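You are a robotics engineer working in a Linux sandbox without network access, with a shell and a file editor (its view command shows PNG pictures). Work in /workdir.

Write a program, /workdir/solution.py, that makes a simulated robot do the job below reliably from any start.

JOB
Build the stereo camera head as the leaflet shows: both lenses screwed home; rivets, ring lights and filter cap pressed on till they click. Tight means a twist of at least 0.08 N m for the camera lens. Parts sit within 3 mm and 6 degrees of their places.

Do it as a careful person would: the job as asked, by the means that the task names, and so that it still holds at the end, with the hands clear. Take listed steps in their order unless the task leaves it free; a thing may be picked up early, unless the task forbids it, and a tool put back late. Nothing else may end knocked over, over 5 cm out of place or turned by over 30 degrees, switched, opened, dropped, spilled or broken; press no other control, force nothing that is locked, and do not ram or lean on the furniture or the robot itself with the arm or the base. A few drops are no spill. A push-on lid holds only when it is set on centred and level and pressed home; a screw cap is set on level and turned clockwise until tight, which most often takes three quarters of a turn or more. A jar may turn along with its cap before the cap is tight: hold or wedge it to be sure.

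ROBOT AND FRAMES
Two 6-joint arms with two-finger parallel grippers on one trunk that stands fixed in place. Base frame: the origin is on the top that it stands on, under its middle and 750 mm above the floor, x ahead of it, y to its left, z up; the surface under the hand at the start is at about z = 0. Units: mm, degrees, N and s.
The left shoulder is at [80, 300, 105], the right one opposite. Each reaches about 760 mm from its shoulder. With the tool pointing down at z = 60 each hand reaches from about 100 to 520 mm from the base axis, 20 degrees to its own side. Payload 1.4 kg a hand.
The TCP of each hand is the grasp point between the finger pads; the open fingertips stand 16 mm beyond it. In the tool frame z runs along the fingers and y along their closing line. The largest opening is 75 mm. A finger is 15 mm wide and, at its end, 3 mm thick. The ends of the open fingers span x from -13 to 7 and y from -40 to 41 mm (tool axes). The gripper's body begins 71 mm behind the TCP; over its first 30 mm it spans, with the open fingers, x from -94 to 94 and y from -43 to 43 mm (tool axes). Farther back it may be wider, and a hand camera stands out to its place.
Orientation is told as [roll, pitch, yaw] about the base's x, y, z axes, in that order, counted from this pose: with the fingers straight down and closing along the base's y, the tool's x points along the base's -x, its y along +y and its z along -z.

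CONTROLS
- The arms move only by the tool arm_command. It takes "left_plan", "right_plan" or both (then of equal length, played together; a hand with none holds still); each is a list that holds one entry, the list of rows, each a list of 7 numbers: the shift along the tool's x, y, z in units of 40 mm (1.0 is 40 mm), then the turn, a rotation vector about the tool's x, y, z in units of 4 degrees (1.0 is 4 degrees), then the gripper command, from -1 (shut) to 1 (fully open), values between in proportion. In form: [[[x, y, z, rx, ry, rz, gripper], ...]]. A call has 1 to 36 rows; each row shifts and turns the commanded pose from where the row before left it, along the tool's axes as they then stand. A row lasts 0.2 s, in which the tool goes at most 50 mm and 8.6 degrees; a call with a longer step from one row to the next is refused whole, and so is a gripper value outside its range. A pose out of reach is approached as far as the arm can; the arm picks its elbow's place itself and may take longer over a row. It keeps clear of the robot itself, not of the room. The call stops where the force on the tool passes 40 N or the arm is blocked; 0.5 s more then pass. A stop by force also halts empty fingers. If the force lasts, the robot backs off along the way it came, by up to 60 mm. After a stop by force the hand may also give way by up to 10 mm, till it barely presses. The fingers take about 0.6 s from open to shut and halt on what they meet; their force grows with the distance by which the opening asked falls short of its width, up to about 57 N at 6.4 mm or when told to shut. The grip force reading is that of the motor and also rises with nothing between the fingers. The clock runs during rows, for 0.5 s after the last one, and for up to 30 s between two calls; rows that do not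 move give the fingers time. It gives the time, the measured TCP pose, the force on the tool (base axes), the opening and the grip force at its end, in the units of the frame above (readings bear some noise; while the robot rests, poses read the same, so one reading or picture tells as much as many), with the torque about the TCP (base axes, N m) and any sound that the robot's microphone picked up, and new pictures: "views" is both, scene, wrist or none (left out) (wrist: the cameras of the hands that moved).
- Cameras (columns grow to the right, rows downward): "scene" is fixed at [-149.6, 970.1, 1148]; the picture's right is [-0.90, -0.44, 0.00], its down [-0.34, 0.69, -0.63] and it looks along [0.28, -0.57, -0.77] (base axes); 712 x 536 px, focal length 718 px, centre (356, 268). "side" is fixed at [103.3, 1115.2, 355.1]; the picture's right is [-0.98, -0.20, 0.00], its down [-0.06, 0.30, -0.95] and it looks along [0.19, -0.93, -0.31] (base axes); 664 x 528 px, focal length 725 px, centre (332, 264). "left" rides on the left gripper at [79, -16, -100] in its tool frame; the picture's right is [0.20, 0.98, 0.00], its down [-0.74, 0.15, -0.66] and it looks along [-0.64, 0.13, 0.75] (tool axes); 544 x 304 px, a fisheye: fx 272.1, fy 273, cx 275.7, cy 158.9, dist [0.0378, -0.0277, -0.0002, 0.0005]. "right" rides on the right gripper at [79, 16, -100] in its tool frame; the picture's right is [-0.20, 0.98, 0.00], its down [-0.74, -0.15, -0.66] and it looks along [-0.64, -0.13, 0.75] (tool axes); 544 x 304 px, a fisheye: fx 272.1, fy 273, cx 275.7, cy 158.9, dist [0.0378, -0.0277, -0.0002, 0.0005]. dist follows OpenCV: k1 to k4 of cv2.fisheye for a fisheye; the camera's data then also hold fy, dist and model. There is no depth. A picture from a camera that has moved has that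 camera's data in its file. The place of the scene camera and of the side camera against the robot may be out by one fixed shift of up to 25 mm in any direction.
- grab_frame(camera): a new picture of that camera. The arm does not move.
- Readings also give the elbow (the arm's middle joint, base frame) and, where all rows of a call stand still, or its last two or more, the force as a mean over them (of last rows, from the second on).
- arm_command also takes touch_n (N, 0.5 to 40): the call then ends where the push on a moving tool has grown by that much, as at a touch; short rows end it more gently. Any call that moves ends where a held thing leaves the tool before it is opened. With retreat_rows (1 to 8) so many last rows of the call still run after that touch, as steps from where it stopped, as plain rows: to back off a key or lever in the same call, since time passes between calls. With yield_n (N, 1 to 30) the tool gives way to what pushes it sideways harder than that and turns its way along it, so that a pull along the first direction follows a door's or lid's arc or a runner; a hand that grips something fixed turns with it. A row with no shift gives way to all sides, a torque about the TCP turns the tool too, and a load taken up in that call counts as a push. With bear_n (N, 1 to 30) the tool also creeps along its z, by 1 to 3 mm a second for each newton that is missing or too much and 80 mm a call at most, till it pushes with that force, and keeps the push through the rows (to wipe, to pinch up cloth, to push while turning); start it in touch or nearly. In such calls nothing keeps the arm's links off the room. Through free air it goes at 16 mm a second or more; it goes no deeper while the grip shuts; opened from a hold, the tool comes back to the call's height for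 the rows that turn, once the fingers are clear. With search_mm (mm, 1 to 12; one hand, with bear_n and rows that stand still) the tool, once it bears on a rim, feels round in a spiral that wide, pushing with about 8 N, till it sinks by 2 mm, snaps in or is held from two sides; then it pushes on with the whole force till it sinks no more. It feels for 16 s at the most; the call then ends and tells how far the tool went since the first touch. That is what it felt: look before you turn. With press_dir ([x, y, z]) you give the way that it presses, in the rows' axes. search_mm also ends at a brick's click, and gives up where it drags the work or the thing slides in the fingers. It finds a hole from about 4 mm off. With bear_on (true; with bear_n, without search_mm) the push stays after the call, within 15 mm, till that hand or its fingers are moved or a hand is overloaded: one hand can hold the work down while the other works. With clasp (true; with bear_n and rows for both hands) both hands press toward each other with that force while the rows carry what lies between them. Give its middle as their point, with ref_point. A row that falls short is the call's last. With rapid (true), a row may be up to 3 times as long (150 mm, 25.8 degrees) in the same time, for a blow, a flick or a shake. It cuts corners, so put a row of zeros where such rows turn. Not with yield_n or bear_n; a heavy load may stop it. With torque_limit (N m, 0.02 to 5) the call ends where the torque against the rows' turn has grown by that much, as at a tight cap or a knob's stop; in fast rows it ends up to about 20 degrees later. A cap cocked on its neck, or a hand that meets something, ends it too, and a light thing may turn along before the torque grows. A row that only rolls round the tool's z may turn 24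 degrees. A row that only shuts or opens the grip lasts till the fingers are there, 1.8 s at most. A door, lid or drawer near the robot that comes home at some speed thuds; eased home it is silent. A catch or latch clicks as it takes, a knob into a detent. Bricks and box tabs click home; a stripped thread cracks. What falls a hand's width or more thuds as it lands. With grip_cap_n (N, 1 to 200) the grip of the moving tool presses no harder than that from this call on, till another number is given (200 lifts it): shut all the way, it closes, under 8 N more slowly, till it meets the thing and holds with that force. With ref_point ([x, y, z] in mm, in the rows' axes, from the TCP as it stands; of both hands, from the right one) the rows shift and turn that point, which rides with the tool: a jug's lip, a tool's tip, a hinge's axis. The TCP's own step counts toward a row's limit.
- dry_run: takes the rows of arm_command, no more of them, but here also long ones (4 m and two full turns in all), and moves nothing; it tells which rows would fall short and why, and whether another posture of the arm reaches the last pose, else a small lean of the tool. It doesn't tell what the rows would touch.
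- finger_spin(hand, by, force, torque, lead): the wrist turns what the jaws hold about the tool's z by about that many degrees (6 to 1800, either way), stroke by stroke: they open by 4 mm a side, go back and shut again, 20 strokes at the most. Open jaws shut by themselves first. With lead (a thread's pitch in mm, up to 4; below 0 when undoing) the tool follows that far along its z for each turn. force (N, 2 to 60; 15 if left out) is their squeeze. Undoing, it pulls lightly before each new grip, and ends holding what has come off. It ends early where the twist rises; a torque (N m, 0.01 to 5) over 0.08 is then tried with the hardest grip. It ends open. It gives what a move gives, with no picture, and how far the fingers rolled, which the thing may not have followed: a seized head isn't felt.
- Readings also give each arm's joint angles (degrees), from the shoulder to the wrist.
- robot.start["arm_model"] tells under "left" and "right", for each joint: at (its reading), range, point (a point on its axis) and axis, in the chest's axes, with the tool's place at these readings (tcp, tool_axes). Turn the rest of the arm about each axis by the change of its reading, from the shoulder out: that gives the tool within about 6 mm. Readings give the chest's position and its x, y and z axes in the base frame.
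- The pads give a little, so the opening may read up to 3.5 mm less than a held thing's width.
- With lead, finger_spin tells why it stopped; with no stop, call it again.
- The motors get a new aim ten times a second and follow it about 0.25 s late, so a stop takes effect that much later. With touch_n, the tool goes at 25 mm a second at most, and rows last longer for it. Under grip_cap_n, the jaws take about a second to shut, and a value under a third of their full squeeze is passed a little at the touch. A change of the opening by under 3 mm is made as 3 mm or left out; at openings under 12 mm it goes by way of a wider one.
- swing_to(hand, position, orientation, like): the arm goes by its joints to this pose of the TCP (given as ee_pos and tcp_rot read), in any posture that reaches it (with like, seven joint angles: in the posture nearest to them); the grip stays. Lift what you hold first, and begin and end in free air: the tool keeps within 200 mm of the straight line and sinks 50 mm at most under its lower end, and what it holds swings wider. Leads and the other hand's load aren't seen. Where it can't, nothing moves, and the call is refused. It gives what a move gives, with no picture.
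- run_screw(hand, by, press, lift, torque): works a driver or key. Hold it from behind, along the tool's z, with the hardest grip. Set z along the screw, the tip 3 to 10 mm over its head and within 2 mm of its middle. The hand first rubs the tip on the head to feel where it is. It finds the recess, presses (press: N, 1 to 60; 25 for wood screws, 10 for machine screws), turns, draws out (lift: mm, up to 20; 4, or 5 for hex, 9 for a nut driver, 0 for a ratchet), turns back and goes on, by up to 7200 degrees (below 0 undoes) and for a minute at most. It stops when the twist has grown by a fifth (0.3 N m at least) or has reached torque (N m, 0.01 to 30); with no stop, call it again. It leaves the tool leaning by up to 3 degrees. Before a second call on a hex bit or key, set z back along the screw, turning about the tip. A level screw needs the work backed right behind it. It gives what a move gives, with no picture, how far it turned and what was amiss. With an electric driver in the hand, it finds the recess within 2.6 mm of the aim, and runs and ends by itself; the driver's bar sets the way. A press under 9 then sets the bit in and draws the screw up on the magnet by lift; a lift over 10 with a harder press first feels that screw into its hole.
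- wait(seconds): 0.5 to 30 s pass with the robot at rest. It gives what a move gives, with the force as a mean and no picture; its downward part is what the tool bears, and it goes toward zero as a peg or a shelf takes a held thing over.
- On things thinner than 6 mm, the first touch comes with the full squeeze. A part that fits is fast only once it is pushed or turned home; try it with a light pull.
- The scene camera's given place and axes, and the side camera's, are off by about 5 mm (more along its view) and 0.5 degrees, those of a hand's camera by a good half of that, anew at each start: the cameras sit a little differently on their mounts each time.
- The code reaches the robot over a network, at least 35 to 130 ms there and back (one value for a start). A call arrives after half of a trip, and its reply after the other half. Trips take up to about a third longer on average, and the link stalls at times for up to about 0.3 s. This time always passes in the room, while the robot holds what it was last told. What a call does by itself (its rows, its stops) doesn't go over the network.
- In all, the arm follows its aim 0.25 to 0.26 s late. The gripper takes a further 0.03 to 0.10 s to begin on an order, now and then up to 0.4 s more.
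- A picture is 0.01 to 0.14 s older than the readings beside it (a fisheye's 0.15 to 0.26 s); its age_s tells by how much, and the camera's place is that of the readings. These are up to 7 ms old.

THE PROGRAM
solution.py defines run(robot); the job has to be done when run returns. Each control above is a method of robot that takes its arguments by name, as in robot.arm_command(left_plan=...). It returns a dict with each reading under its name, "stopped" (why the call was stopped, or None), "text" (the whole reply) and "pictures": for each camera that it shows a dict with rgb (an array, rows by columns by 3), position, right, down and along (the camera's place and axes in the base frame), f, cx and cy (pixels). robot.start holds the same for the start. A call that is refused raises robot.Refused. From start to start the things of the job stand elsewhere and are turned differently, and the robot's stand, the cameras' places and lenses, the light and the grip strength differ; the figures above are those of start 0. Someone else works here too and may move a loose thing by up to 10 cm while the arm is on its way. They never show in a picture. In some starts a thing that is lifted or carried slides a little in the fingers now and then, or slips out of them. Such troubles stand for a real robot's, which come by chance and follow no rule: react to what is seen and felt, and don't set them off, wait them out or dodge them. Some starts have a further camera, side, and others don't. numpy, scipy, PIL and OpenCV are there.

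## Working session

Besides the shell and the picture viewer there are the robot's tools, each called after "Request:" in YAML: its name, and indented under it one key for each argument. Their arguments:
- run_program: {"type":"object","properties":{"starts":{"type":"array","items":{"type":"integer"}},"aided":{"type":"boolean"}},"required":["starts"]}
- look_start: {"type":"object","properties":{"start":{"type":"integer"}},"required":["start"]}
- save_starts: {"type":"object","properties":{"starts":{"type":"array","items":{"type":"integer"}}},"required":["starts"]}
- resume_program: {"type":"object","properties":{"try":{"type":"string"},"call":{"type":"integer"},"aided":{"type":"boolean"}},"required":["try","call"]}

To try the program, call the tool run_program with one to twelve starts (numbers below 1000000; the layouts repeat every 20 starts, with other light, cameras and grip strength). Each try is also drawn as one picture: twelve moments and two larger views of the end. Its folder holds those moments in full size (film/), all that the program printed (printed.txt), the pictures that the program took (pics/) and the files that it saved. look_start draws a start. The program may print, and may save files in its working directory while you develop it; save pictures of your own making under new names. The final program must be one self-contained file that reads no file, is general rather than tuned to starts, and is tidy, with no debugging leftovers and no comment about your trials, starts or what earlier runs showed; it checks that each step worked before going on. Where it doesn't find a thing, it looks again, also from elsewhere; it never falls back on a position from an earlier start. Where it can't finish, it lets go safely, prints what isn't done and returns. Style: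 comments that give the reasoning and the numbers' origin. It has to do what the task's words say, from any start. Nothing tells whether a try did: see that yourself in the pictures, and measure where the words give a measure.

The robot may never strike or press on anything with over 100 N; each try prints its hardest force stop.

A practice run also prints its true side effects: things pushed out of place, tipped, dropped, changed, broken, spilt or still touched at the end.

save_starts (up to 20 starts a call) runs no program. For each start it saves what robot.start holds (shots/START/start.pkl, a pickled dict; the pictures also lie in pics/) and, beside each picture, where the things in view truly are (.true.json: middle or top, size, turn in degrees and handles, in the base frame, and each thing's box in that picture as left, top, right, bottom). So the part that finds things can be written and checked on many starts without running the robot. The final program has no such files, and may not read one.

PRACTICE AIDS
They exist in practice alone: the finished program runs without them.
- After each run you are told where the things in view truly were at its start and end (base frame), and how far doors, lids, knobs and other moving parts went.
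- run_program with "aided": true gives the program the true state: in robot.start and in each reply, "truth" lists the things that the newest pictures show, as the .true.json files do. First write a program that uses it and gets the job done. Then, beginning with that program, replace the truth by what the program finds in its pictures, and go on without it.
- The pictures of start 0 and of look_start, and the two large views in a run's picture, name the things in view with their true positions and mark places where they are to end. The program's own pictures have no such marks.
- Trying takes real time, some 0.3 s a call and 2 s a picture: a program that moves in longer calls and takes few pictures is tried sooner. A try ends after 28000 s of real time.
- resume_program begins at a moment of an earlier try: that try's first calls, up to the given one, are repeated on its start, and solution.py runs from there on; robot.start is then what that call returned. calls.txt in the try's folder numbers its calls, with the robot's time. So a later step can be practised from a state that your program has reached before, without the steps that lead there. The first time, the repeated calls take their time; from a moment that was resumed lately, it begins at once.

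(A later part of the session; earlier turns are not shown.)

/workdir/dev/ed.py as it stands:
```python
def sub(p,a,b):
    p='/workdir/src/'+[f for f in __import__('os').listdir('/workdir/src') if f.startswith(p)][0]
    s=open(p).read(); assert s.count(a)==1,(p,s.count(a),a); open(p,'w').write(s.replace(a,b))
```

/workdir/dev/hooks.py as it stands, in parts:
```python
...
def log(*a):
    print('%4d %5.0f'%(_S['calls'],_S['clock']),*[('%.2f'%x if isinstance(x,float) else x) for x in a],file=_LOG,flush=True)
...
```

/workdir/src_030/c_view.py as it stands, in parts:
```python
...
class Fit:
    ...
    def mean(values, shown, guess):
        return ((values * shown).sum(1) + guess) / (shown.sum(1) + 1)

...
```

View /workdir/tmp/a.png

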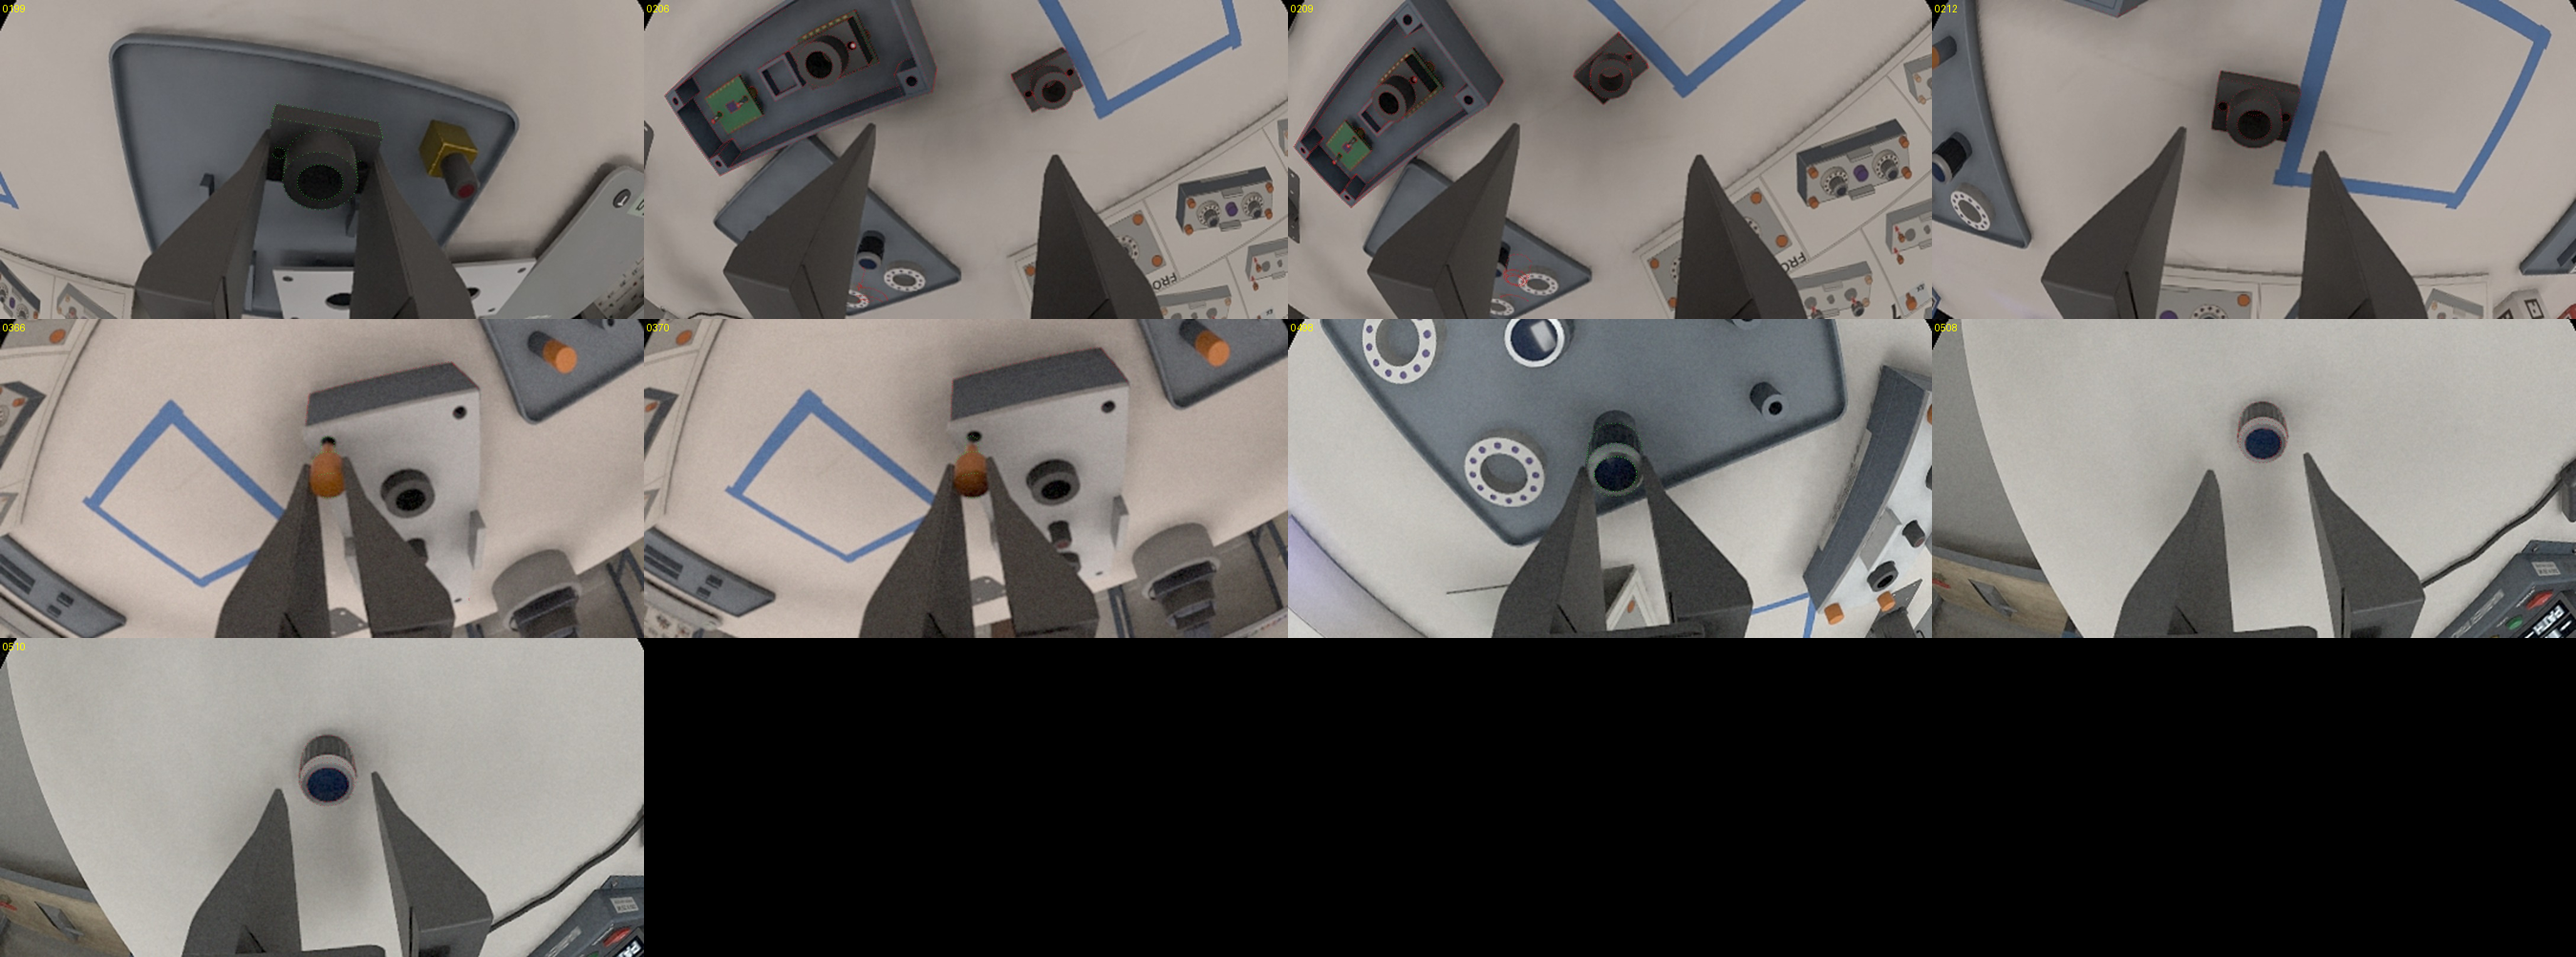

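```bash
cd /workdir && grep -h -E '    rivet share' runs/029_*/log.txt runs/031_*/log.txt | grep -v ' \. ' | awk '{print $5, $9}' | python -c "
import sys,numpy as np
a=np.array([l.split() for l in sys.stdin],float); g=a[a[:,0]>0.6]; print(len(a),len(g),np.percentile(g[:,1],[0,1,2,5,10,25,50]))"
grep -H -E '    rivet share' runs/029_*/log.txt runs/031_*/log.txt | grep -v ' \. ' | awk '$6>0.55 && $10<0.35' | cut -c1-130 | head -30
ls runs/031_start94/pics | grep -E '^3[5-9].*png' | tr '\n' ' '; python - <<'EOF'
import cv2,numpy as np,glob
ims=[]
import re
def near(run,n):
    fs=sorted(glob.glob(f'/workdir/runs/{run}/pics/*_right.png'))
    return fs
for f in ['/workdir/runs/030_start72/pics/396_right.png','/workdir/runs/030_start72/pics/420_right.png']+[f for f in near('031_start94',0) if 385<int(f.split('/')[-1][:3])<412]:
    im=cv2.imread(f)[...,::-1].astype(np.float32)
    some=im[20:250:4,30:-30:4].reshape(-1,3); lo,hi=np.percentile(some.mean(1),[75,95]); w=some[(some.mean(1)>=lo)&(some.mean(1)<=hi)].mean(0)
    r,g,b=np.log((cv2.GaussianBlur(im,(0,0),1.2)+6)/(w+6)).transpose(2,0,1)
    tone=np.stack([(r+g+b)/3,r-g,b-g],-1)
    box=tone[120:165,255:300].reshape(-1,3); o=box[box[:,1]>0.2]
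    print(f[-22:],w.round(),len(o), np.percentile(o,[10,50,90],axis=0).round(2).T.tolist() if len(o) else '')
EOF
```

```text
1718 1715 [0.13   0.3314 0.37   0.427  0.49   0.6    0.85  ]
runs/029_start53/log.txt: 341   539     rivet share 0.86 n 17 tint 0.30 0.88 [ 0.84 -0.36 -0.6  -0.62 -1.43  0.01]
runs/029_start53/log.txt: 344   544     rivet share 0.87 n 17 tint 0.31 0.90 [ 0.44  0.47 -0.79  0.42 -0.64  0.01]
runs/029_start53/log.txt: 384   603     rivet share 0.84 n 18 tint 0.32 0.90 [ 0.71  0.73 -0.16 -0.05 -1.91 -0.01]
runs/029_start59/log.txt: 424   672     rivet share 0.86 n 18 tint 0.29 0.84 [ 0.28  0.28  0.08  0.32 -1.58 -0.01]
runs/029_start61/log.txt: 422   657     rivet share 0.85 n 17 tint 0.34 0.90 [ 0.58  0.28  0.36  1.09 -1.91  0.  ]
runs/029_start66/log.txt: 310   479     rivet share 0.85 n 18 tint 0.33 0.90 [ 0.72  0.19 -0.16  0.2  -2.1  -0.01]
runs/029_start66/log.txt: 356   554     rivet share 0.84 n 18 tint 0.29 0.84 [ 0.68  0.58  0.26  0.08 -2.64 -0.01]
runs/031_start73/log.txt: 392   650     rivet share 0.66 n 18 tint 0.21 0.60 [ 0.35  0.16 -0.63 -0.23  0.14  0.01]
runs/031_start73/log.txt: 395   656     rivet share 0.75 n 17 tint 0.24 0.70 [ 0.37  0.09 -0.56 -0.15 -0.09  0.01]
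runs/031_start73/log.txt: 399   662     rivet share 0.72 n 13 tint 0.24 0.39 [ 0.07  0.09 -0.79 -0.4   1.12  0.  ]
runs/031_start77/log.txt:  76   106     rivet share 0.94 n 9 tint 0.30 0.00 [-0.33 -0.85 -0.78 -0.23 -0.04 -0.01]
runs/031_start85/log.txt: 343   545     rivet share 0.73 n 18 tint 0.33 0.90 [ 0.96  0.6  -0.4   0.19 -2.49 -0.02]
runs/031_start85/log.txt: 385   614     rivet share 0.73 n 16 tint 0.32 0.90 [ 1.08  0.2  -0.28  0.83 -1.88  0.02]
runs/031_start85/log.txt: 416   658     rivet share 0.74 n 16 tint 0.29 0.85 [ 0.9   0.03 -0.34  0.66 -1.31  0.  ]
runs/031_start85/log.txt: 460   732     rivet share 0.63 n 19 tint 0.31 0.90 [ 0.58  0.39  0.47  2.34 -2.02 -0.03]
runs/031_start94/log.txt: 366   613     rivet share 0.78 n 19 tint 0.32 0.90 [ 2.52 -1.64 -0.08 -3.94 -7.45 -0.05]
runs/031_start94/log.txt: 370   622     rivet share 0.74 n 18 tint 0.13 0.37 [-3.83  1.77 -0.21  3.07  8.89  0.35]
runs/031_start94/log.txt: 396   662     rivet share 0.76 n 18 tint 0.24 0.70 [-0.11  0.85 -0.45  0.38 -0.7  -0.  ]
runs/031_start99/log.txt: 387   619     rivet share 0.81 n 19 tint 0.32 0.90 [ 0.33  1.32 -0.07  0.62 -0.91 -0.01]
352_left.png 354_left.png 358_left.png 362_left.png 367_left.png 370_left.png 374_left.png 379_right.png 381_right.png 385_right.png 388_right.png 391_right.png 395_right.png 397_right.png t72/pics/396_right.png [169. 158. 148.] 829 [[-1.97, -1.68, -1.23], [0.37, 0.62, 0.69], [-1.13, -0.83, -0.24]]
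t72/pics/420_right.png [185. 173. 162.] 703 [[-1.98, -1.68, -1.21], [0.37, 0.62, 0.68], [-1.23, -0.86, -0.25]]
t94/pics/388_right.png [191. 173. 161.] 900 [[-1.8, -1.53, -1.18], [0.37, 0.62, 0.67], [-1.08, -0.76, -0.26]]
t94/pics/391_right.png [170. 152. 141.] 907 [[-1.72, -1.43, -1.08], [0.34, 0.6, 0.67], [-1.19, -0.69, -0.22]]
t94/pics/395_right.png [187. 168. 155.] 909 [[-1.74, -1.41, -1.06], [0.34, 0.59, 0.66], [-1.18, -0.66, -0.22]]
t94/pics/397_right.png [177. 158. 146.] 916 [[-1.74, -1.45, -1.08], [0.33, 0.6, 0.66], [-1.18, -0.66, -0.21]]
t94/pics/406_right.png [180. 161. 149.] 914 [[-1.75, -1.42, -1.04], [0.34, 0.58, 0.67], [-1.17, -0.66, -0.22]]
```

```bash
cd /workdir && ls && cat build.sh && grep -n "orange" src/*.py && grep -n "def good" -A25 src/g_watch.py
```

```text
__pycache__
build.sh
dev
exp1.py
exp2.py
exp3.py
exp4.py
exp5.py
exp6.py
explib.py
explib2.py
kin.py
mont.py
pics
runs
shots
solution.py
src
src_024
src_025
src_029
src_030
start0
tmp
#!/bin/bash
# usage: build.sh dev extra.py | build.sh final
cd /workdir
if [ "$1" = final ]; then cat src/*.py | grep -v '# DEV$' > solution.py
else cat src/*.py dev/hooks.py $2 > solution.py; fi
python -m py_compile solution.py
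src/c_view.py:20:    "orange": ((-0.8, 0.6, -0.7), (0.8, 0.3, 0.5)),
src/d_parts.py:87:    "brass black orange", size=28, period=90, rest=4, grips=[((0, 0, 28), a, 20) for a in (0, 90)], match=0.55)
src/d_parts.py:97:    "orange", size=16, period=0, rest=6, grips=[((0, 0, 38), 0, 14.8)], socket=SHANK)
88:    def good(self, view, thing, fit, others):
89-        """Whether to believe a fit. More is asked of a new find than of a thing that was expected."""
90-        suit, apart, _ = self.colouring(view, thing, fit.pose, others)
91-        log(f'    {thing.kind.name} share {fit.share:.2f} n {fit.count} tint {suit:.2f} {apart:.2f}', gap(thing.pose, fit.pose))  # DEV
92-        if thing.known:
93-            return fit.share > POOR and fit.count >= 8 and suit > 0.2
94-        return fit.share > FAIR and fit.count >= 12 + thing.kind.size / 4 and suit * apart > 0.58 * thing.kind.match
95-
96-    def turn_right(self, view, thing, fit, others):
97-        """A round barrel fits fairly well at any heading, so a middling fit is tried at other headings too."""
98-        if thing.kind in (MOUNT, PROJECTOR) and not thing.holder and 0.3 < fit.share < 0.7:
99-            best = max((search(view, thing.body, fit.pose @ flat(yaw=yaw), spread(1.5, 0.5, 0.5, 12), others, 2)
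100-                        for yaw in range(30, thing.kind.period, 30)), key=lambda f: f.share)
101-            if best.share > fit.share + 0.12 and best.count > 25:
102-                log('    TURNED', fit.share, best.share, gap(fit.pose, best.pose))  # DEV
103-                thing.local = thing.local @ flat(yaw=yaw_of(best.pose) - yaw_of(fit.pose))
104-                self.belief.loosen(thing, spread(1, 0, 0, 10))
105-                return best
106-        return fit
107-
108-    def sight(self, arm, view, thing):
109-        """Fit a known thing and learn from it. False if it isn't there, None if the view can't tell."""
110-        view.camera = arm.camera
111-        T, doubt, body = thing.pose, self.belief.doubt(arm, thing), self.shape(thing)
112-        if norm(T[:3, 3] - arm.camera[:3, 3]) > 260 + 1.5 * thing.kind.size:
113-            return None
```

```bash
cd /workdir && sed -n 1,60p src/c_view.py && sed -n 55,200p src/g_watch.py && sed -n 75,105p src/d_parts.py
```

```text
# ---------------------------------------------------------------------------------------------
# Pictures, and the fit of a body's edges to them.
# ---------------------------------------------------------------------------------------------

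GRAIN = 1.6             # a step of fewer grey levels per pixel than this may be the picture's grain
WAYS = 8                # directions of edges that the search tells apart
BLURS = (6, 3, 1.5)     # pixels by which an edge may be missed in the search's three rounds
# Colours are told against the white table's, which takes out light and colour cast: the
# logarithms of lightness, red over green and blue over green, and how far each strays.
COLOURS = {
    "slate": ((-1.0, -0.14, 0.16), (0.7, 0.11, 0.12)),
    "green": ((-1.15, -0.7, -0.35), (0.8, 0.42, 0.3)),
    "black": ((-2.35, -0.03, 0.05), (1.05, 0.16, 0.22)),
    "brass": ((-1.2, 0.2, -0.9), (0.9, 0.22, 0.58)),
    "pale": ((-0.1, -0.045, 0.05), (0.5, 0.045, 0.045)),
    "grey": ((-0.7, -0.05, 0.07), (0.7, 0.12, 0.15)),
    "glass": ((-1.45, -0.3, 0.5), (0.8, 0.25, 0.24)),
    "orange": ((-0.8, 0.6, -0.7), (0.8, 0.3, 0.5)),
    "purple": ((-1.2, 0.4, 0.95), (0.8, 0.35, 0.5)),
}


def step_size(slope):
    """Size of a change of colour. Hue counts double: shade and gloss hardly alter it."""
    grey = slope.mean(-1, keepdims=True)
    return np.sqrt(grey[..., 0] ** 2 + 4 * ((slope - grey) ** 2).mean(-1))


class View:
    """One picture. camera is the camera's pose (x right, y down, z along) in the working frame."""

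    def __init__(self, picture, camera=None):
        self.rgb = picture["rgb"].astype(np.float32)
        self.height, self.width = self.rgb.shape[:2]
        self.f = np.array([picture["f"], picture.get("fy", picture["f"])])
        self.c = np.array([picture["cx"], picture["cy"]])
        self.dist = picture.get("dist")
        if camera is None:
            axes = np.c_[picture["right"], picture["down"], picture["along"]]
            camera = frame(picture["position"], Rotation.from_matrix(axes).as_matrix())
        self.camera = camera
        self.blind = np.pad(np.zeros((self.height - 8, self.width - 8), bool), 4, constant_values=True)
        self.maps, self.colours = None, {}
        some = self.rgb[20:250:4, 30:-30:4].reshape(-1, 3)
        low, high = np.percentile(some.mean(1), [75, 95])   # the table, without gloss or shade
        self.white = some[(some.mean(1) >= low) & (some.mean(1) <= high)].mean(0)

    def pixels(self, p):
        """Where points given in the camera's frame show."""
        if self.dist is None:
            return p[..., :2] / np.maximum(p[..., 2:], 1e-3) * self.f + self.c
        r = np.hypot(p[..., 0], p[..., 1]) + 1e-9
        a = np.minimum(np.arctan2(r, p[..., 2]), 1.45)
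        k, s = self.dist, a * a
        bent = a * (1 + s * (k[0] + s * (k[1] + s * (k[2] + s * k[3]))))
        return p[..., :2] * (bent / r)[..., None] * self.f + self.c

    def project(self, points):
        return sorted((t for t in self.things if t.seated and t.holder is thing), key=lambda t: -t.kind.size)

    def shape(self, thing):
        """The housing is looked for together with its parts."""
        parts = [(t.body, t.local) for t in self.contents(thing)]
        return Group([(thing.body, np.eye(4))] + parts) if parts else thing.body

    def face(self, thing):
        """Whose colours a thing shows from above, and at what height: the face plate covers the housing."""
        return (PLATE, WALL_Z) if thing is self.housing and self.plate.seated else (thing.kind, 0.0)

    def around(self, thing, but=()):
        """What may hide a thing, as bodies with their poses."""
        return [(t.body, t.pose) for t in self.near(thing.pose[:3, 3], norm(thing.kind.half) + 40)
                if t is not thing and t not in but and (t.holder is not self.housing or self.housing.known)]

    def hand_over(self, thing, holder, doubt, pose=None):
        """From now on the thing rides with this tool or housing, or (None) lies in the room."""
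        pose = thing.pose if pose is None else pose
        axes = both(holder.pose[:3, :3].T) if holder else np.eye(6)
        thing.local, thing.holder = inv(holder.pose) @ pose if holder else pose, holder
        self.belief.reset(thing, axes @ doubt @ axes.T)

    def lose(self, thing):
        log('LOST', thing.kind.name, thing.pose[:3, 3])  # DEV
        thing.local, thing.holder, thing.known, thing.sure = thing.pose, None, False, False
        thing.last_seen, thing.failed = thing.local, []

    def colouring(self, view, thing, T, others):
        """What tint() makes of a thing at T. Where a thing is expected, gloss may stand for its colour."""
        kind, z = self.face(thing)
        return [measure[0] for measure in tint(view, kind, raised(T, z)[None], others, ["grey"] * thing.known)]

    def good(self, view, thing, fit, others):
        """Whether to believe a fit. More is asked of a new find than of a thing that was expected."""
        suit, apart, _ = self.colouring(view, thing, fit.pose, others)
        log(f'    {thing.kind.name} share {fit.share:.2f} n {fit.count} tint {suit:.2f} {apart:.2f}', gap(thing.pose, fit.pose))  # DEV
        if thing.known:
            return fit.share > POOR and fit.count >= 8 and suit > 0.2
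        return fit.share > FAIR and fit.count >= 12 + thing.kind.size / 4 and suit * apart > 0.58 * thing.kind.match

    def turn_right(self, view, thing, fit, others):
        """A round barrel fits fairly well at any heading, so a middling fit is tried at other headings too."""
        if thing.kind in (MOUNT, PROJECTOR) and not thing.holder and 0.3 < fit.share < 0.7:
            best = max((search(view, thing.body, fit.pose @ flat(yaw=yaw), spread(1.5, 0.5, 0.5, 12), others, 2)
                        for yaw in range(30, thing.kind.period, 30)), key=lambda f: f.share)
            if best.share > fit.share + 0.12 and best.count > 25:
                log('    TURNED', fit.share, best.share, gap(fit.pose, best.pose))  # DEV
                thing.local = thing.local @ flat(yaw=yaw_of(best.pose) - yaw_of(fit.pose))
                self.belief.loosen(thing, spread(1, 0, 0, 10))
                return best
        return fit

    def sight(self, arm, view, thing):
        """Fit a known thing and learn from it. False if it isn't there, None if the view can't tell."""
        view.camera = arm.camera
        T, doubt, body = thing.pose, self.belief.doubt(arm, thing), self.shape(thing)
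        if norm(T[:3, 3] - arm.camera[:3, 3]) > 260 + 1.5 * thing.kind.size:
            return None
        others = self.around(thing, self.contents(thing))
        points = view.outline(body, T, others)[0]
        if len(points) < max(8, 0.3 * thing.kind.size):
            return None
        slopes = pixel_slopes(view, T, points[::5, 1])
        blur = math.sqrt(np.einsum("nki,ij,nkj->", slopes, doubt, slopes) / len(slopes))
        fit = refine(view, body, T, 2 * doubt, others) if blur < 2.5 else Fit(T)
        if fit.share < GOOD:
            fit = max(fit, search(view, body, T, 2 * doubt, others), key=lambda f: f.share)
        stray = np.zeros((6, 6))
        # It may have been nudged, or have slid and swung between the pads. The housing's thin
        # walls fit quite well one wall's thickness off, so there a better fit is always sought.
        if fit.share < GOOD or thing is self.housing:
            wide = (np.diag(np.square([12, 0.5, 7, 1.5, 10, 1.5])) if thing.holder is arm
                    else spread(4, 0.1, 0.1, 3) if thing is self.housing else spread(5, 2, 2, 5))
            axes = both(thing.holder.pose[:3, :3]) if thing.holder else np.eye(6)
            other = search(view, body, T, 2 * doubt + axes @ wide @ axes.T, others)
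            margin = 0.04 if thing is self.housing else 0.1
            if (other.share > max(fit.share + margin, POOR + 0.07) and other.count > 0.6 * len(points)
                    and (thing is self.housing or other.share > GOOD
                         or self.colouring(view, thing, other.pose, others)[1] > 0.25)):
                log('    stray', fit.share, gap(fit.pose, other.pose))  # DEV
                fit, stray = other, wide
        fit = self.turn_right(view, thing, fit, others)
        if not self.good(view, thing, fit, others):
            suit, _, shown = self.colouring(view, thing, T, others)
            # A black part in the fingers shows few edges against a dark ground.
            dim = thing.holder is arm and "black" in thing.kind.colours and suit > 0.65
            return None if shown < 0.5 or dim else False
        thing.sure |= fit.share > FAIR and not stray.any()
        self.belief.loosen(thing, stray)
        self.take_in(arm, view, thing, fit)
        return True

    def take_in(self, arm, view, thing, fit):
        """Learn from a fit. That of the housing with its parts only serves to start from: each
        has its own play, so each is fitted anew."""
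        if not self.contents(thing):
            return self.belief.learn(arm, thing, fit)
        anchor = inv(view.camera) @ fit.pose
        for member in [thing] + self.contents(thing):
            view.camera = arm.camera
            shift = view.camera @ anchor @ inv(thing.pose)
            others = [(t.body, shift @ t.pose if thing in (t, t.holder) else t.pose)
                      for t in self.near(member.pose[:3, 3], norm(member.kind.half) + 40) if t is not member]
            own = refine(view, member.body, shift @ member.pose, spread(0.8, 0.5, 0.3, 0.5), others, (2.5, 2, 1.5))
            if own.share > POOR and own.count >= 8:
                self.belief.learn(arm, member, own)
            log(f'      . {member.kind.name} share {own.share:.2f} n {own.count}', member.local[:3, 3], yaw_of(member.local))  # DEV

    def discover(self, arm, view, missing):
        """Look for these things, which are all of one kind, in the whole picture."""
        kind = missing[0].kind
        # One that was handled may have dropped, even onto the housing. Flat things may
        # lie on others; the rest stand on the table, in a tray or in a socket.
        dropped = kind is not HOUSING and any(thing.home is not None for thing in missing)
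        rise, tilt = (9, 7) if dropped else {PLATE: (8, 4), BOARD: (6, 4), HOUSING: (0.3, 0.1)}.get(kind, (0.6, 0.4))
        face, above = self.face(missing[0])
        for z in [kind.rest, WALL_Z - 8] if dropped else [kind.rest]:
            view.camera = scanned = arm.camera
            for guess in scan(view, face, arm.pose[:3, 3], 260, z + above):
                # Each find corrects the camera's pose, so keep to the ray on which this one showed.
                view.camera = arm.camera
                sight = arm.camera[:3, :3] @ apply(inv(scanned), guess[:3, 3] - above * UP)
                guess = frame(arm.camera[:3, 3] + sight * (z - arm.camera[2, 3]) / sight[2], guess[:3, :3])
                if not missing or self.taken(kind, guess):
                    continue
                thing = missing[0]
                if kind is HOUSING and thing.last_seen is not None:     # its parts tell its ends apart
                    guess = guess @ flat(yaw=180 * round(wrap(yaw_of(thing.last_seen) - yaw_of(guess)) / 180))
                self.hand_over(thing, None, spread(100, rise, tilt, 12 if kind.period else 0.01), guess)
                # The colours have told its direction from the camera, but not its distance.
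                told = np.pad(np.eye(3) - np.outer(sight, sight) / (sight @ sight), (0, 3)) / (2 + kind.size / 12) ** 2
                doubt = np.linalg.inv(np.linalg.inv(self.belief.doubt(arm, thing)) + told)
                body, others = self.shape(thing), self.around(thing)
                fit = search(view, body, guess, doubt, others)
                if 0.3 < fit.share < GOOD:
                    fit = max(fit, search(view, body, fit.pose, doubt / 3, others), key=lambda f: f.share)
                fit = self.turn_right(view, thing, fit, others)
                if self.good(view, thing, fit, others) and not self.taken(kind, fit.pose):
                    self.belief.learn(arm, thing, fit)
                    thing.known, thing.sure = True, kind.size > 100
                    missing.remove(thing)
                    log('FOUND', kind.name, thing.pose[:3, 3], yaw_of(thing.pose), tilt_of(thing.pose))  # DEV

    def taken(self, kind, T):
        """Whether another of its kind is there already, or the robot's feet and clamps, which are black too."""
    [Prism(Rectangle(44, 36), 0, BOARD_T, pin_holes()), Prism(Rectangle(10, 8), BOARD_T, BOARD_T + 0.15)],
    "green", size=44, period=180, rest=16,
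    grips=[((0, 0, 12), 90, 44), ((0, 0, 12), 0, 36, 120), ((0, 0, 15.8), 90, 44, 300), ((0, 0, 15.8), 0, 36, 420)])
MOUNT = Kind(
    "lens mount",
    [Prism(Rectangle(42, 30), 0, 11.7, pin_holes() + [Circle(16.4)]), Prism(Circle(27), 11.7, MOUNT_H, [Circle(16.4)])],
    "black", size=42, period=180, rest=4, grips=[((0, 0, 20.5), 90, 42), ((0, 0, 20.5), 0, 30, 120)], match=0.6)
# The projector's bevels glint, which puts their edges off, so those count for little.
PROJECTOR = Kind(
    "dot projector",
    [Prism(Rectangle(19.5, 19.5), 0, 21.6), Prism(Rectangle(19.5, 19.5), 21.6, 22.6, weight=0.15),
     Prism(Circle(13.9), 22.6, 39.3), Prism(Circle(13.9), 39.3, 40.3, weight=0.3), Prism(Circle(7.8), 42.3, 42.5)],
    "brass black orange", size=28, period=90, rest=4, grips=[((0, 0, 28), a, 20) for a in (0, 90)], match=0.55)
PLATE = Kind(
    "face plate",
    [Prism(Rectangle(200, 86), 0, PLATE_T, [Circle(28.4, LENS_X, 0), Circle(28.4, -LENS_X, 0), Circle(15.3)]
           + [Circle(7.15, x, y) for x, y in CORNERS])]
    + [Prism(Rectangle(44, 5.6, 0, y), PLATE_T, 19.1) for y in (40.1, -40.1)],
    "pale", size=120, period=180, rest=18, grips=[((0, y, 24.5), 0, 5.6) for y in (40.1, -40.1)])
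# A rivet's socket is as wide as its head, so the fingertips stay 6 mm over it.
RIVET = Kind(
    "rivet", [Prism(Circle(14.8), SHANK, 29), Prism(Circle(6), 0.3, SHANK)],
    "orange", size=16, period=0, rest=6, grips=[((0, 0, 38), 0, 14.8)], socket=SHANK)
LENS = Kind(
    "lens", [Prism(Circle(26.3), THREAD, KNURL_TOP), Prism(Circle(23.5), KNURL_TOP, LENS_H - 0.2),
             Prism(Circle(18.4), LENS_H - 0.2, LENS_H), Prism(Circle(16), 0, THREAD)],
    "glass grey black", size=26, period=0, rest=6, grips=[((0, 0, 29.5), 0, 26.3)], socket=THREAD, match=0.75)
CAP = Kind(
    "filter cap", [Prism(Circle(22.5), 0, 14.7)],
    "purple", size=24, period=0, rest=4, grips=[((0, 0, 20.5), 0, 22.5)])
RING = Kind(
```

```bash
cd /workdir && grep -n "COLOURS" src/*.py && grep -n "def tint" -A30 src/*.py | head -80; ls dev
```

```text
src/c_view.py:12:COLOURS = {
src/c_view.py:103:            for name, (middle, stray) in COLOURS.items():
src/c_view.py:229:def tint(view, kind, poses, others=(), gloss=()):
src/c_view.py-230-    """Three measures, 0 to 1, for a thing at each pose: how well the colours on it suit, how well
src/c_view.py-231-    its own colour sets it off from the ground, and the share of its top that the picture shows."""
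src/c_view.py-232-    def colours(points, names):
src/c_view.py-233-        at = np.einsum("pij,nj->pni", poses[:, :3, :3], points) + poses[:, None, :3, 3]
src/c_view.py-234-        shown = view.shows(at.reshape(-1, 3), others).reshape(at.shape[:2])
src/c_view.py-235-        return view.colour(names)[view.at(view.project(at))], shown
src/c_view.py-236-
src/c_view.py-237-    def mean(values, shown, guess):
src/c_view.py-238-        return ((values * shown).sum(1) + guess) / (shown.sum(1) + 1)
src/c_view.py-239-
src/c_view.py-240-    on, shown = colours(kind.spots, [*kind.colours, *gloss])
src/c_view.py-241-    # Its side hides the ground on one side of it or the air beside its top on the other.
src/c_view.py-242-    low, low_shown = colours(np.c_[kind.margin, np.zeros(len(kind.margin))], kind.colours[:1])
src/c_view.py-243-    high, high_shown = colours(np.c_[kind.margin, np.full(len(kind.margin), kind.height)], kind.colours[:1])
src/c_view.py-244-    key = np.minimum(mean(*colours(kind.spots, kind.colours[:1]), 0) / 0.3, 1)
src/c_view.py-245-    return mean(on, shown, 0.3), key * (1 - mean(np.minimum(low, high), low_shown & high_shown, 0.5)), shown.mean(1)
src/c_view.py-246-
src/c_view.py-247-
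src/c_view.py-248-def scan(view, kind, centre, radius, z):
src/c_view.py-249-    """Poses of an upright thing at this height within radius of the centre whose colours suit, best first."""
src/c_view.py-250-    steps = np.arange(-radius, radius + 1, kind.size / 8)
src/c_view.py-251-    places = np.array([(centre[0] + x, centre[1] + y, z) for x in steps for y in steps if math.hypot(x, y) <= radius])
src/c_view.py-252-    # Only places that are near enough to be made out, and have the thing's colour nearby, are tried.
src/c_view.py-253-    near = cv2.dilate(view.colour(kind.colours[:1]) * ~view.blind, np.ones((kind.size // 2 + 1,) * 2, np.uint8))
src/c_view.py-254-    tops = places + kind.spots[:, 2].mean() * UP
src/c_view.py-255-    uv = view.project(tops)
src/c_view.py-256-    likely = (near[view.at(uv)] > 0.5) & (np.abs(uv - view.c) < view.c + kind.size / 4).all(1)
src/c_view.py-257-    places = places[likely & (np.linalg.norm(tops - view.camera[:3, 3], axis=1) < 260 + 1.5 * kind.size)]
src/c_view.py-258-    if not len(places):
src/c_view.py-259-        return []
c1.py
c2.py
c3.py
c4.py
c5.py
c6.py
common.py
cov.py
d1.py
d2.py
d3.py
d4.py
d5.py
ed.py
entry.py
f1.py
f2.py
f3.py
held.py
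hooks.py
k1.py
k2.py
lg.sh
m1.py
m2.py
m3.py
m4.py
m5.py
m6.py
pp.py
raw.py
sh.py
snapstat.py
st.py
stat.py
t1.py
t10.py
t11.py
t2.py
t3.py
t4.py
t5.py
t6.py
t7.py
t8.py
t9.py
top.py
visits.py
x1.py
x10.py
x11.py
x2.py
x3.py
x4.py
x5.py
x6.py
x7.py
x8.py
x9.py
zo.py
```

```bash
cd /workdir && ls runs | tail -14; grep -n -i "slid" -B14 -A6 runs/031_start94/log.txt | cut -c1-200 | head -90; grep -n "^GOOD\|^POOR\|^FAIR\|GOOD, " src/*.py | head; sed -n 96,112p src/c_view.py
```

```text
030_start81
030_start89
031_start101
031_start71
031_start73
031_start77
031_start78
031_start83
031_start85
031_start86
031_start90
031_start94
031_start96
031_start99
593- 366   613       . dot projector share 0.82 n 8 [ 0.74  0.72 18.24] 0.48
594- 366   613     stray 0.53 [ 2.54 -1.66 -0.05 -4.07 -7.49 -0.05]
595- 366   613     rivet share 0.78 n 19 tint 0.32 0.90 [ 2.52 -1.64 -0.08 -3.94 -7.45 -0.05]
596- 366   613 hover 2.66 [ 2.55 -0.84  2.98 -3.72 -7.67  0.28]
597- 370   622     housing share 0.71 n 320 tint 0.96 0.94 [-0.9  -0.29 -0.04  0.06  0.2  -0.08]
598- 370   622       . housing share 0.68 n 81 [203.78  76.72   0.51] -20.10
599- 370   622       . face plate share 0.79 n 190 [ 0.9   1.22 42.08] 0.05
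600- 370   622       . sensor board share 0.00 n 0 [49.78  0.23 26.32] -0.69
601- 370   622       . sensor board share 0.00 n 0 [-50.35   0.27  26.26] 0.66
602- 370   622       . lens mount share 0.80 n 8 [-49.36   0.18  28.89] 0.14
603- 370   622       . lens mount share 0.84 n 47 [50.77  0.33 28.86] 0.12
604- 370   622       . dot projector share 0.62 n 31 [ 0.85  0.74 18.23] 0.48
605- 370   622     stray 0.52 [-3.36  1.48  0.46  3.84  9.56  0.3 ]
606- 370   622     rivet share 0.74 n 18 tint 0.13 0.37 [-3.83  1.77 -0.21  3.07  8.89  0.35]
607: 370   622 SETBACK the rivet has slid in the fingers
608- 376   636 LOST rivet [ 268.26 -104.59    6.04]
609- 380   640     housing share 0.69 n 460 tint 0.95 0.95 [-2.47  0.39  0.83  0.06  0.35 -0.26]
610- 380   640       . housing share 0.61 n 103 [203.56  76.74   0.5 ] -20.20
611- 380   640       . face plate share 0.83 n 223 [ 0.67  0.95 42.04] 0.12
612- 380   640       . sensor board share 0.00 n 0 [49.78  0.22 26.32] -0.69
613- 380   640       . sensor board share 0.00 n 0 [-50.34   0.28  26.26] 0.66
src/g_watch.py:9:POOR, FAIR, GOOD = 0.43, 0.57, 0.6      # shares of edges: a right fit has 0.5 to 0.9, a wrong one mostly under 0.4
        self.blind |= cover > 0

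    def colour(self, names):
        """How well each pixel matches any of these colours, 0 to 1."""
        if not self.colours:
            r, g, b = np.log((cv2.GaussianBlur(self.rgb, (0, 0), 1.2) + 6) / (self.white + 6)).transpose(2, 0, 1)
            tone = np.stack([(r + g + b) / 3, r - g, b - g], -1)
            for name, (middle, stray) in COLOURS.items():
                self.colours[name] = (1 / (1 + (((tone - middle) / stray) ** 2).sum(-1) ** 3)).astype(np.float32)
        return np.max([self.colours[name] for name in names], axis=0)

    def traces(self, T, points, tangents):
        """Pixels and unit normals of edge points of a body at pose T."""
        to_camera = inv(self.camera) @ T
        uv = self.pixels(apply(to_camera, points))
        along = self.pixels(apply(to_camera, points + 0.1 * tangents)) - uv
        along /= np.linalg.norm(along, axis=-1, keepdims=True) + 1e-9
```

```bash
cd /workdir && rm -rf src_031 && cp -r src src_031 && python - <<'E'
exec(open('dev/ed.py').read())
sub('c_','"orange": ((-0.8, 0.6, -0.7), (0.8, 0.3, 0.5)),','"orange": ((-1.05, 0.6, -0.7), (1.05, 0.3, 0.5)),')
E
./build.sh final && grep -n "log(\|snap(\|checkpoint\|DEV\|open(\|pickle\|truth" solution.py; wc -l solution.py; awk 'length>120' solution.py | wc -l; python -m pyflakes solution.py 2>&1 | head; diff tmp/final_030.py solution.py
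```

```text
393:            r, g, b = np.log((cv2.GaussianBlur(self.rgb, (0, 0), 1.2) + 6) / (self.white + 6)).transpose(2, 0, 1)
2023 solution.py
0
python3.13: No module named pyflakes
312c312
<     "orange": ((-0.8, 0.6, -0.7), (0.8, 0.3, 0.5)),
---
>     "orange": ((-1.05, 0.6, -0.7), (1.05, 0.3, 0.5)),
1830a1831,1833
>             # Pressed on the rim of the plate's hole it reads up to 2.3 mm low, and has to be lined up anew.
>             if self.past(step, step.ledge) or self.level(step) > FACE_Z - 2.5:
>                 break
1834,1835c1837
<             if self.dip(arm, step, step.ledge) or self.level(step) > FACE_Z - 1.5:      # in, or out on the plate
<                 break
---
>             self.dip(arm, step, step.ledge)
1840,1841c1842,1843
<             # The pictures may be off by a few tenths of a mm, so later tries go round the aim.
<             inside = self.enter(arm, step, 0.5 * (k > 1) * turn((0, 0, 144 * k))[:, 0])
---
>             # The pictures may be off by some tenths of a mm, so later tries spiral round the aim.
>             inside = self.enter(arm, step, 0.33 * math.sqrt(k) * (k > 1) * turn((0, 0, 137 * k))[:, 0])
```

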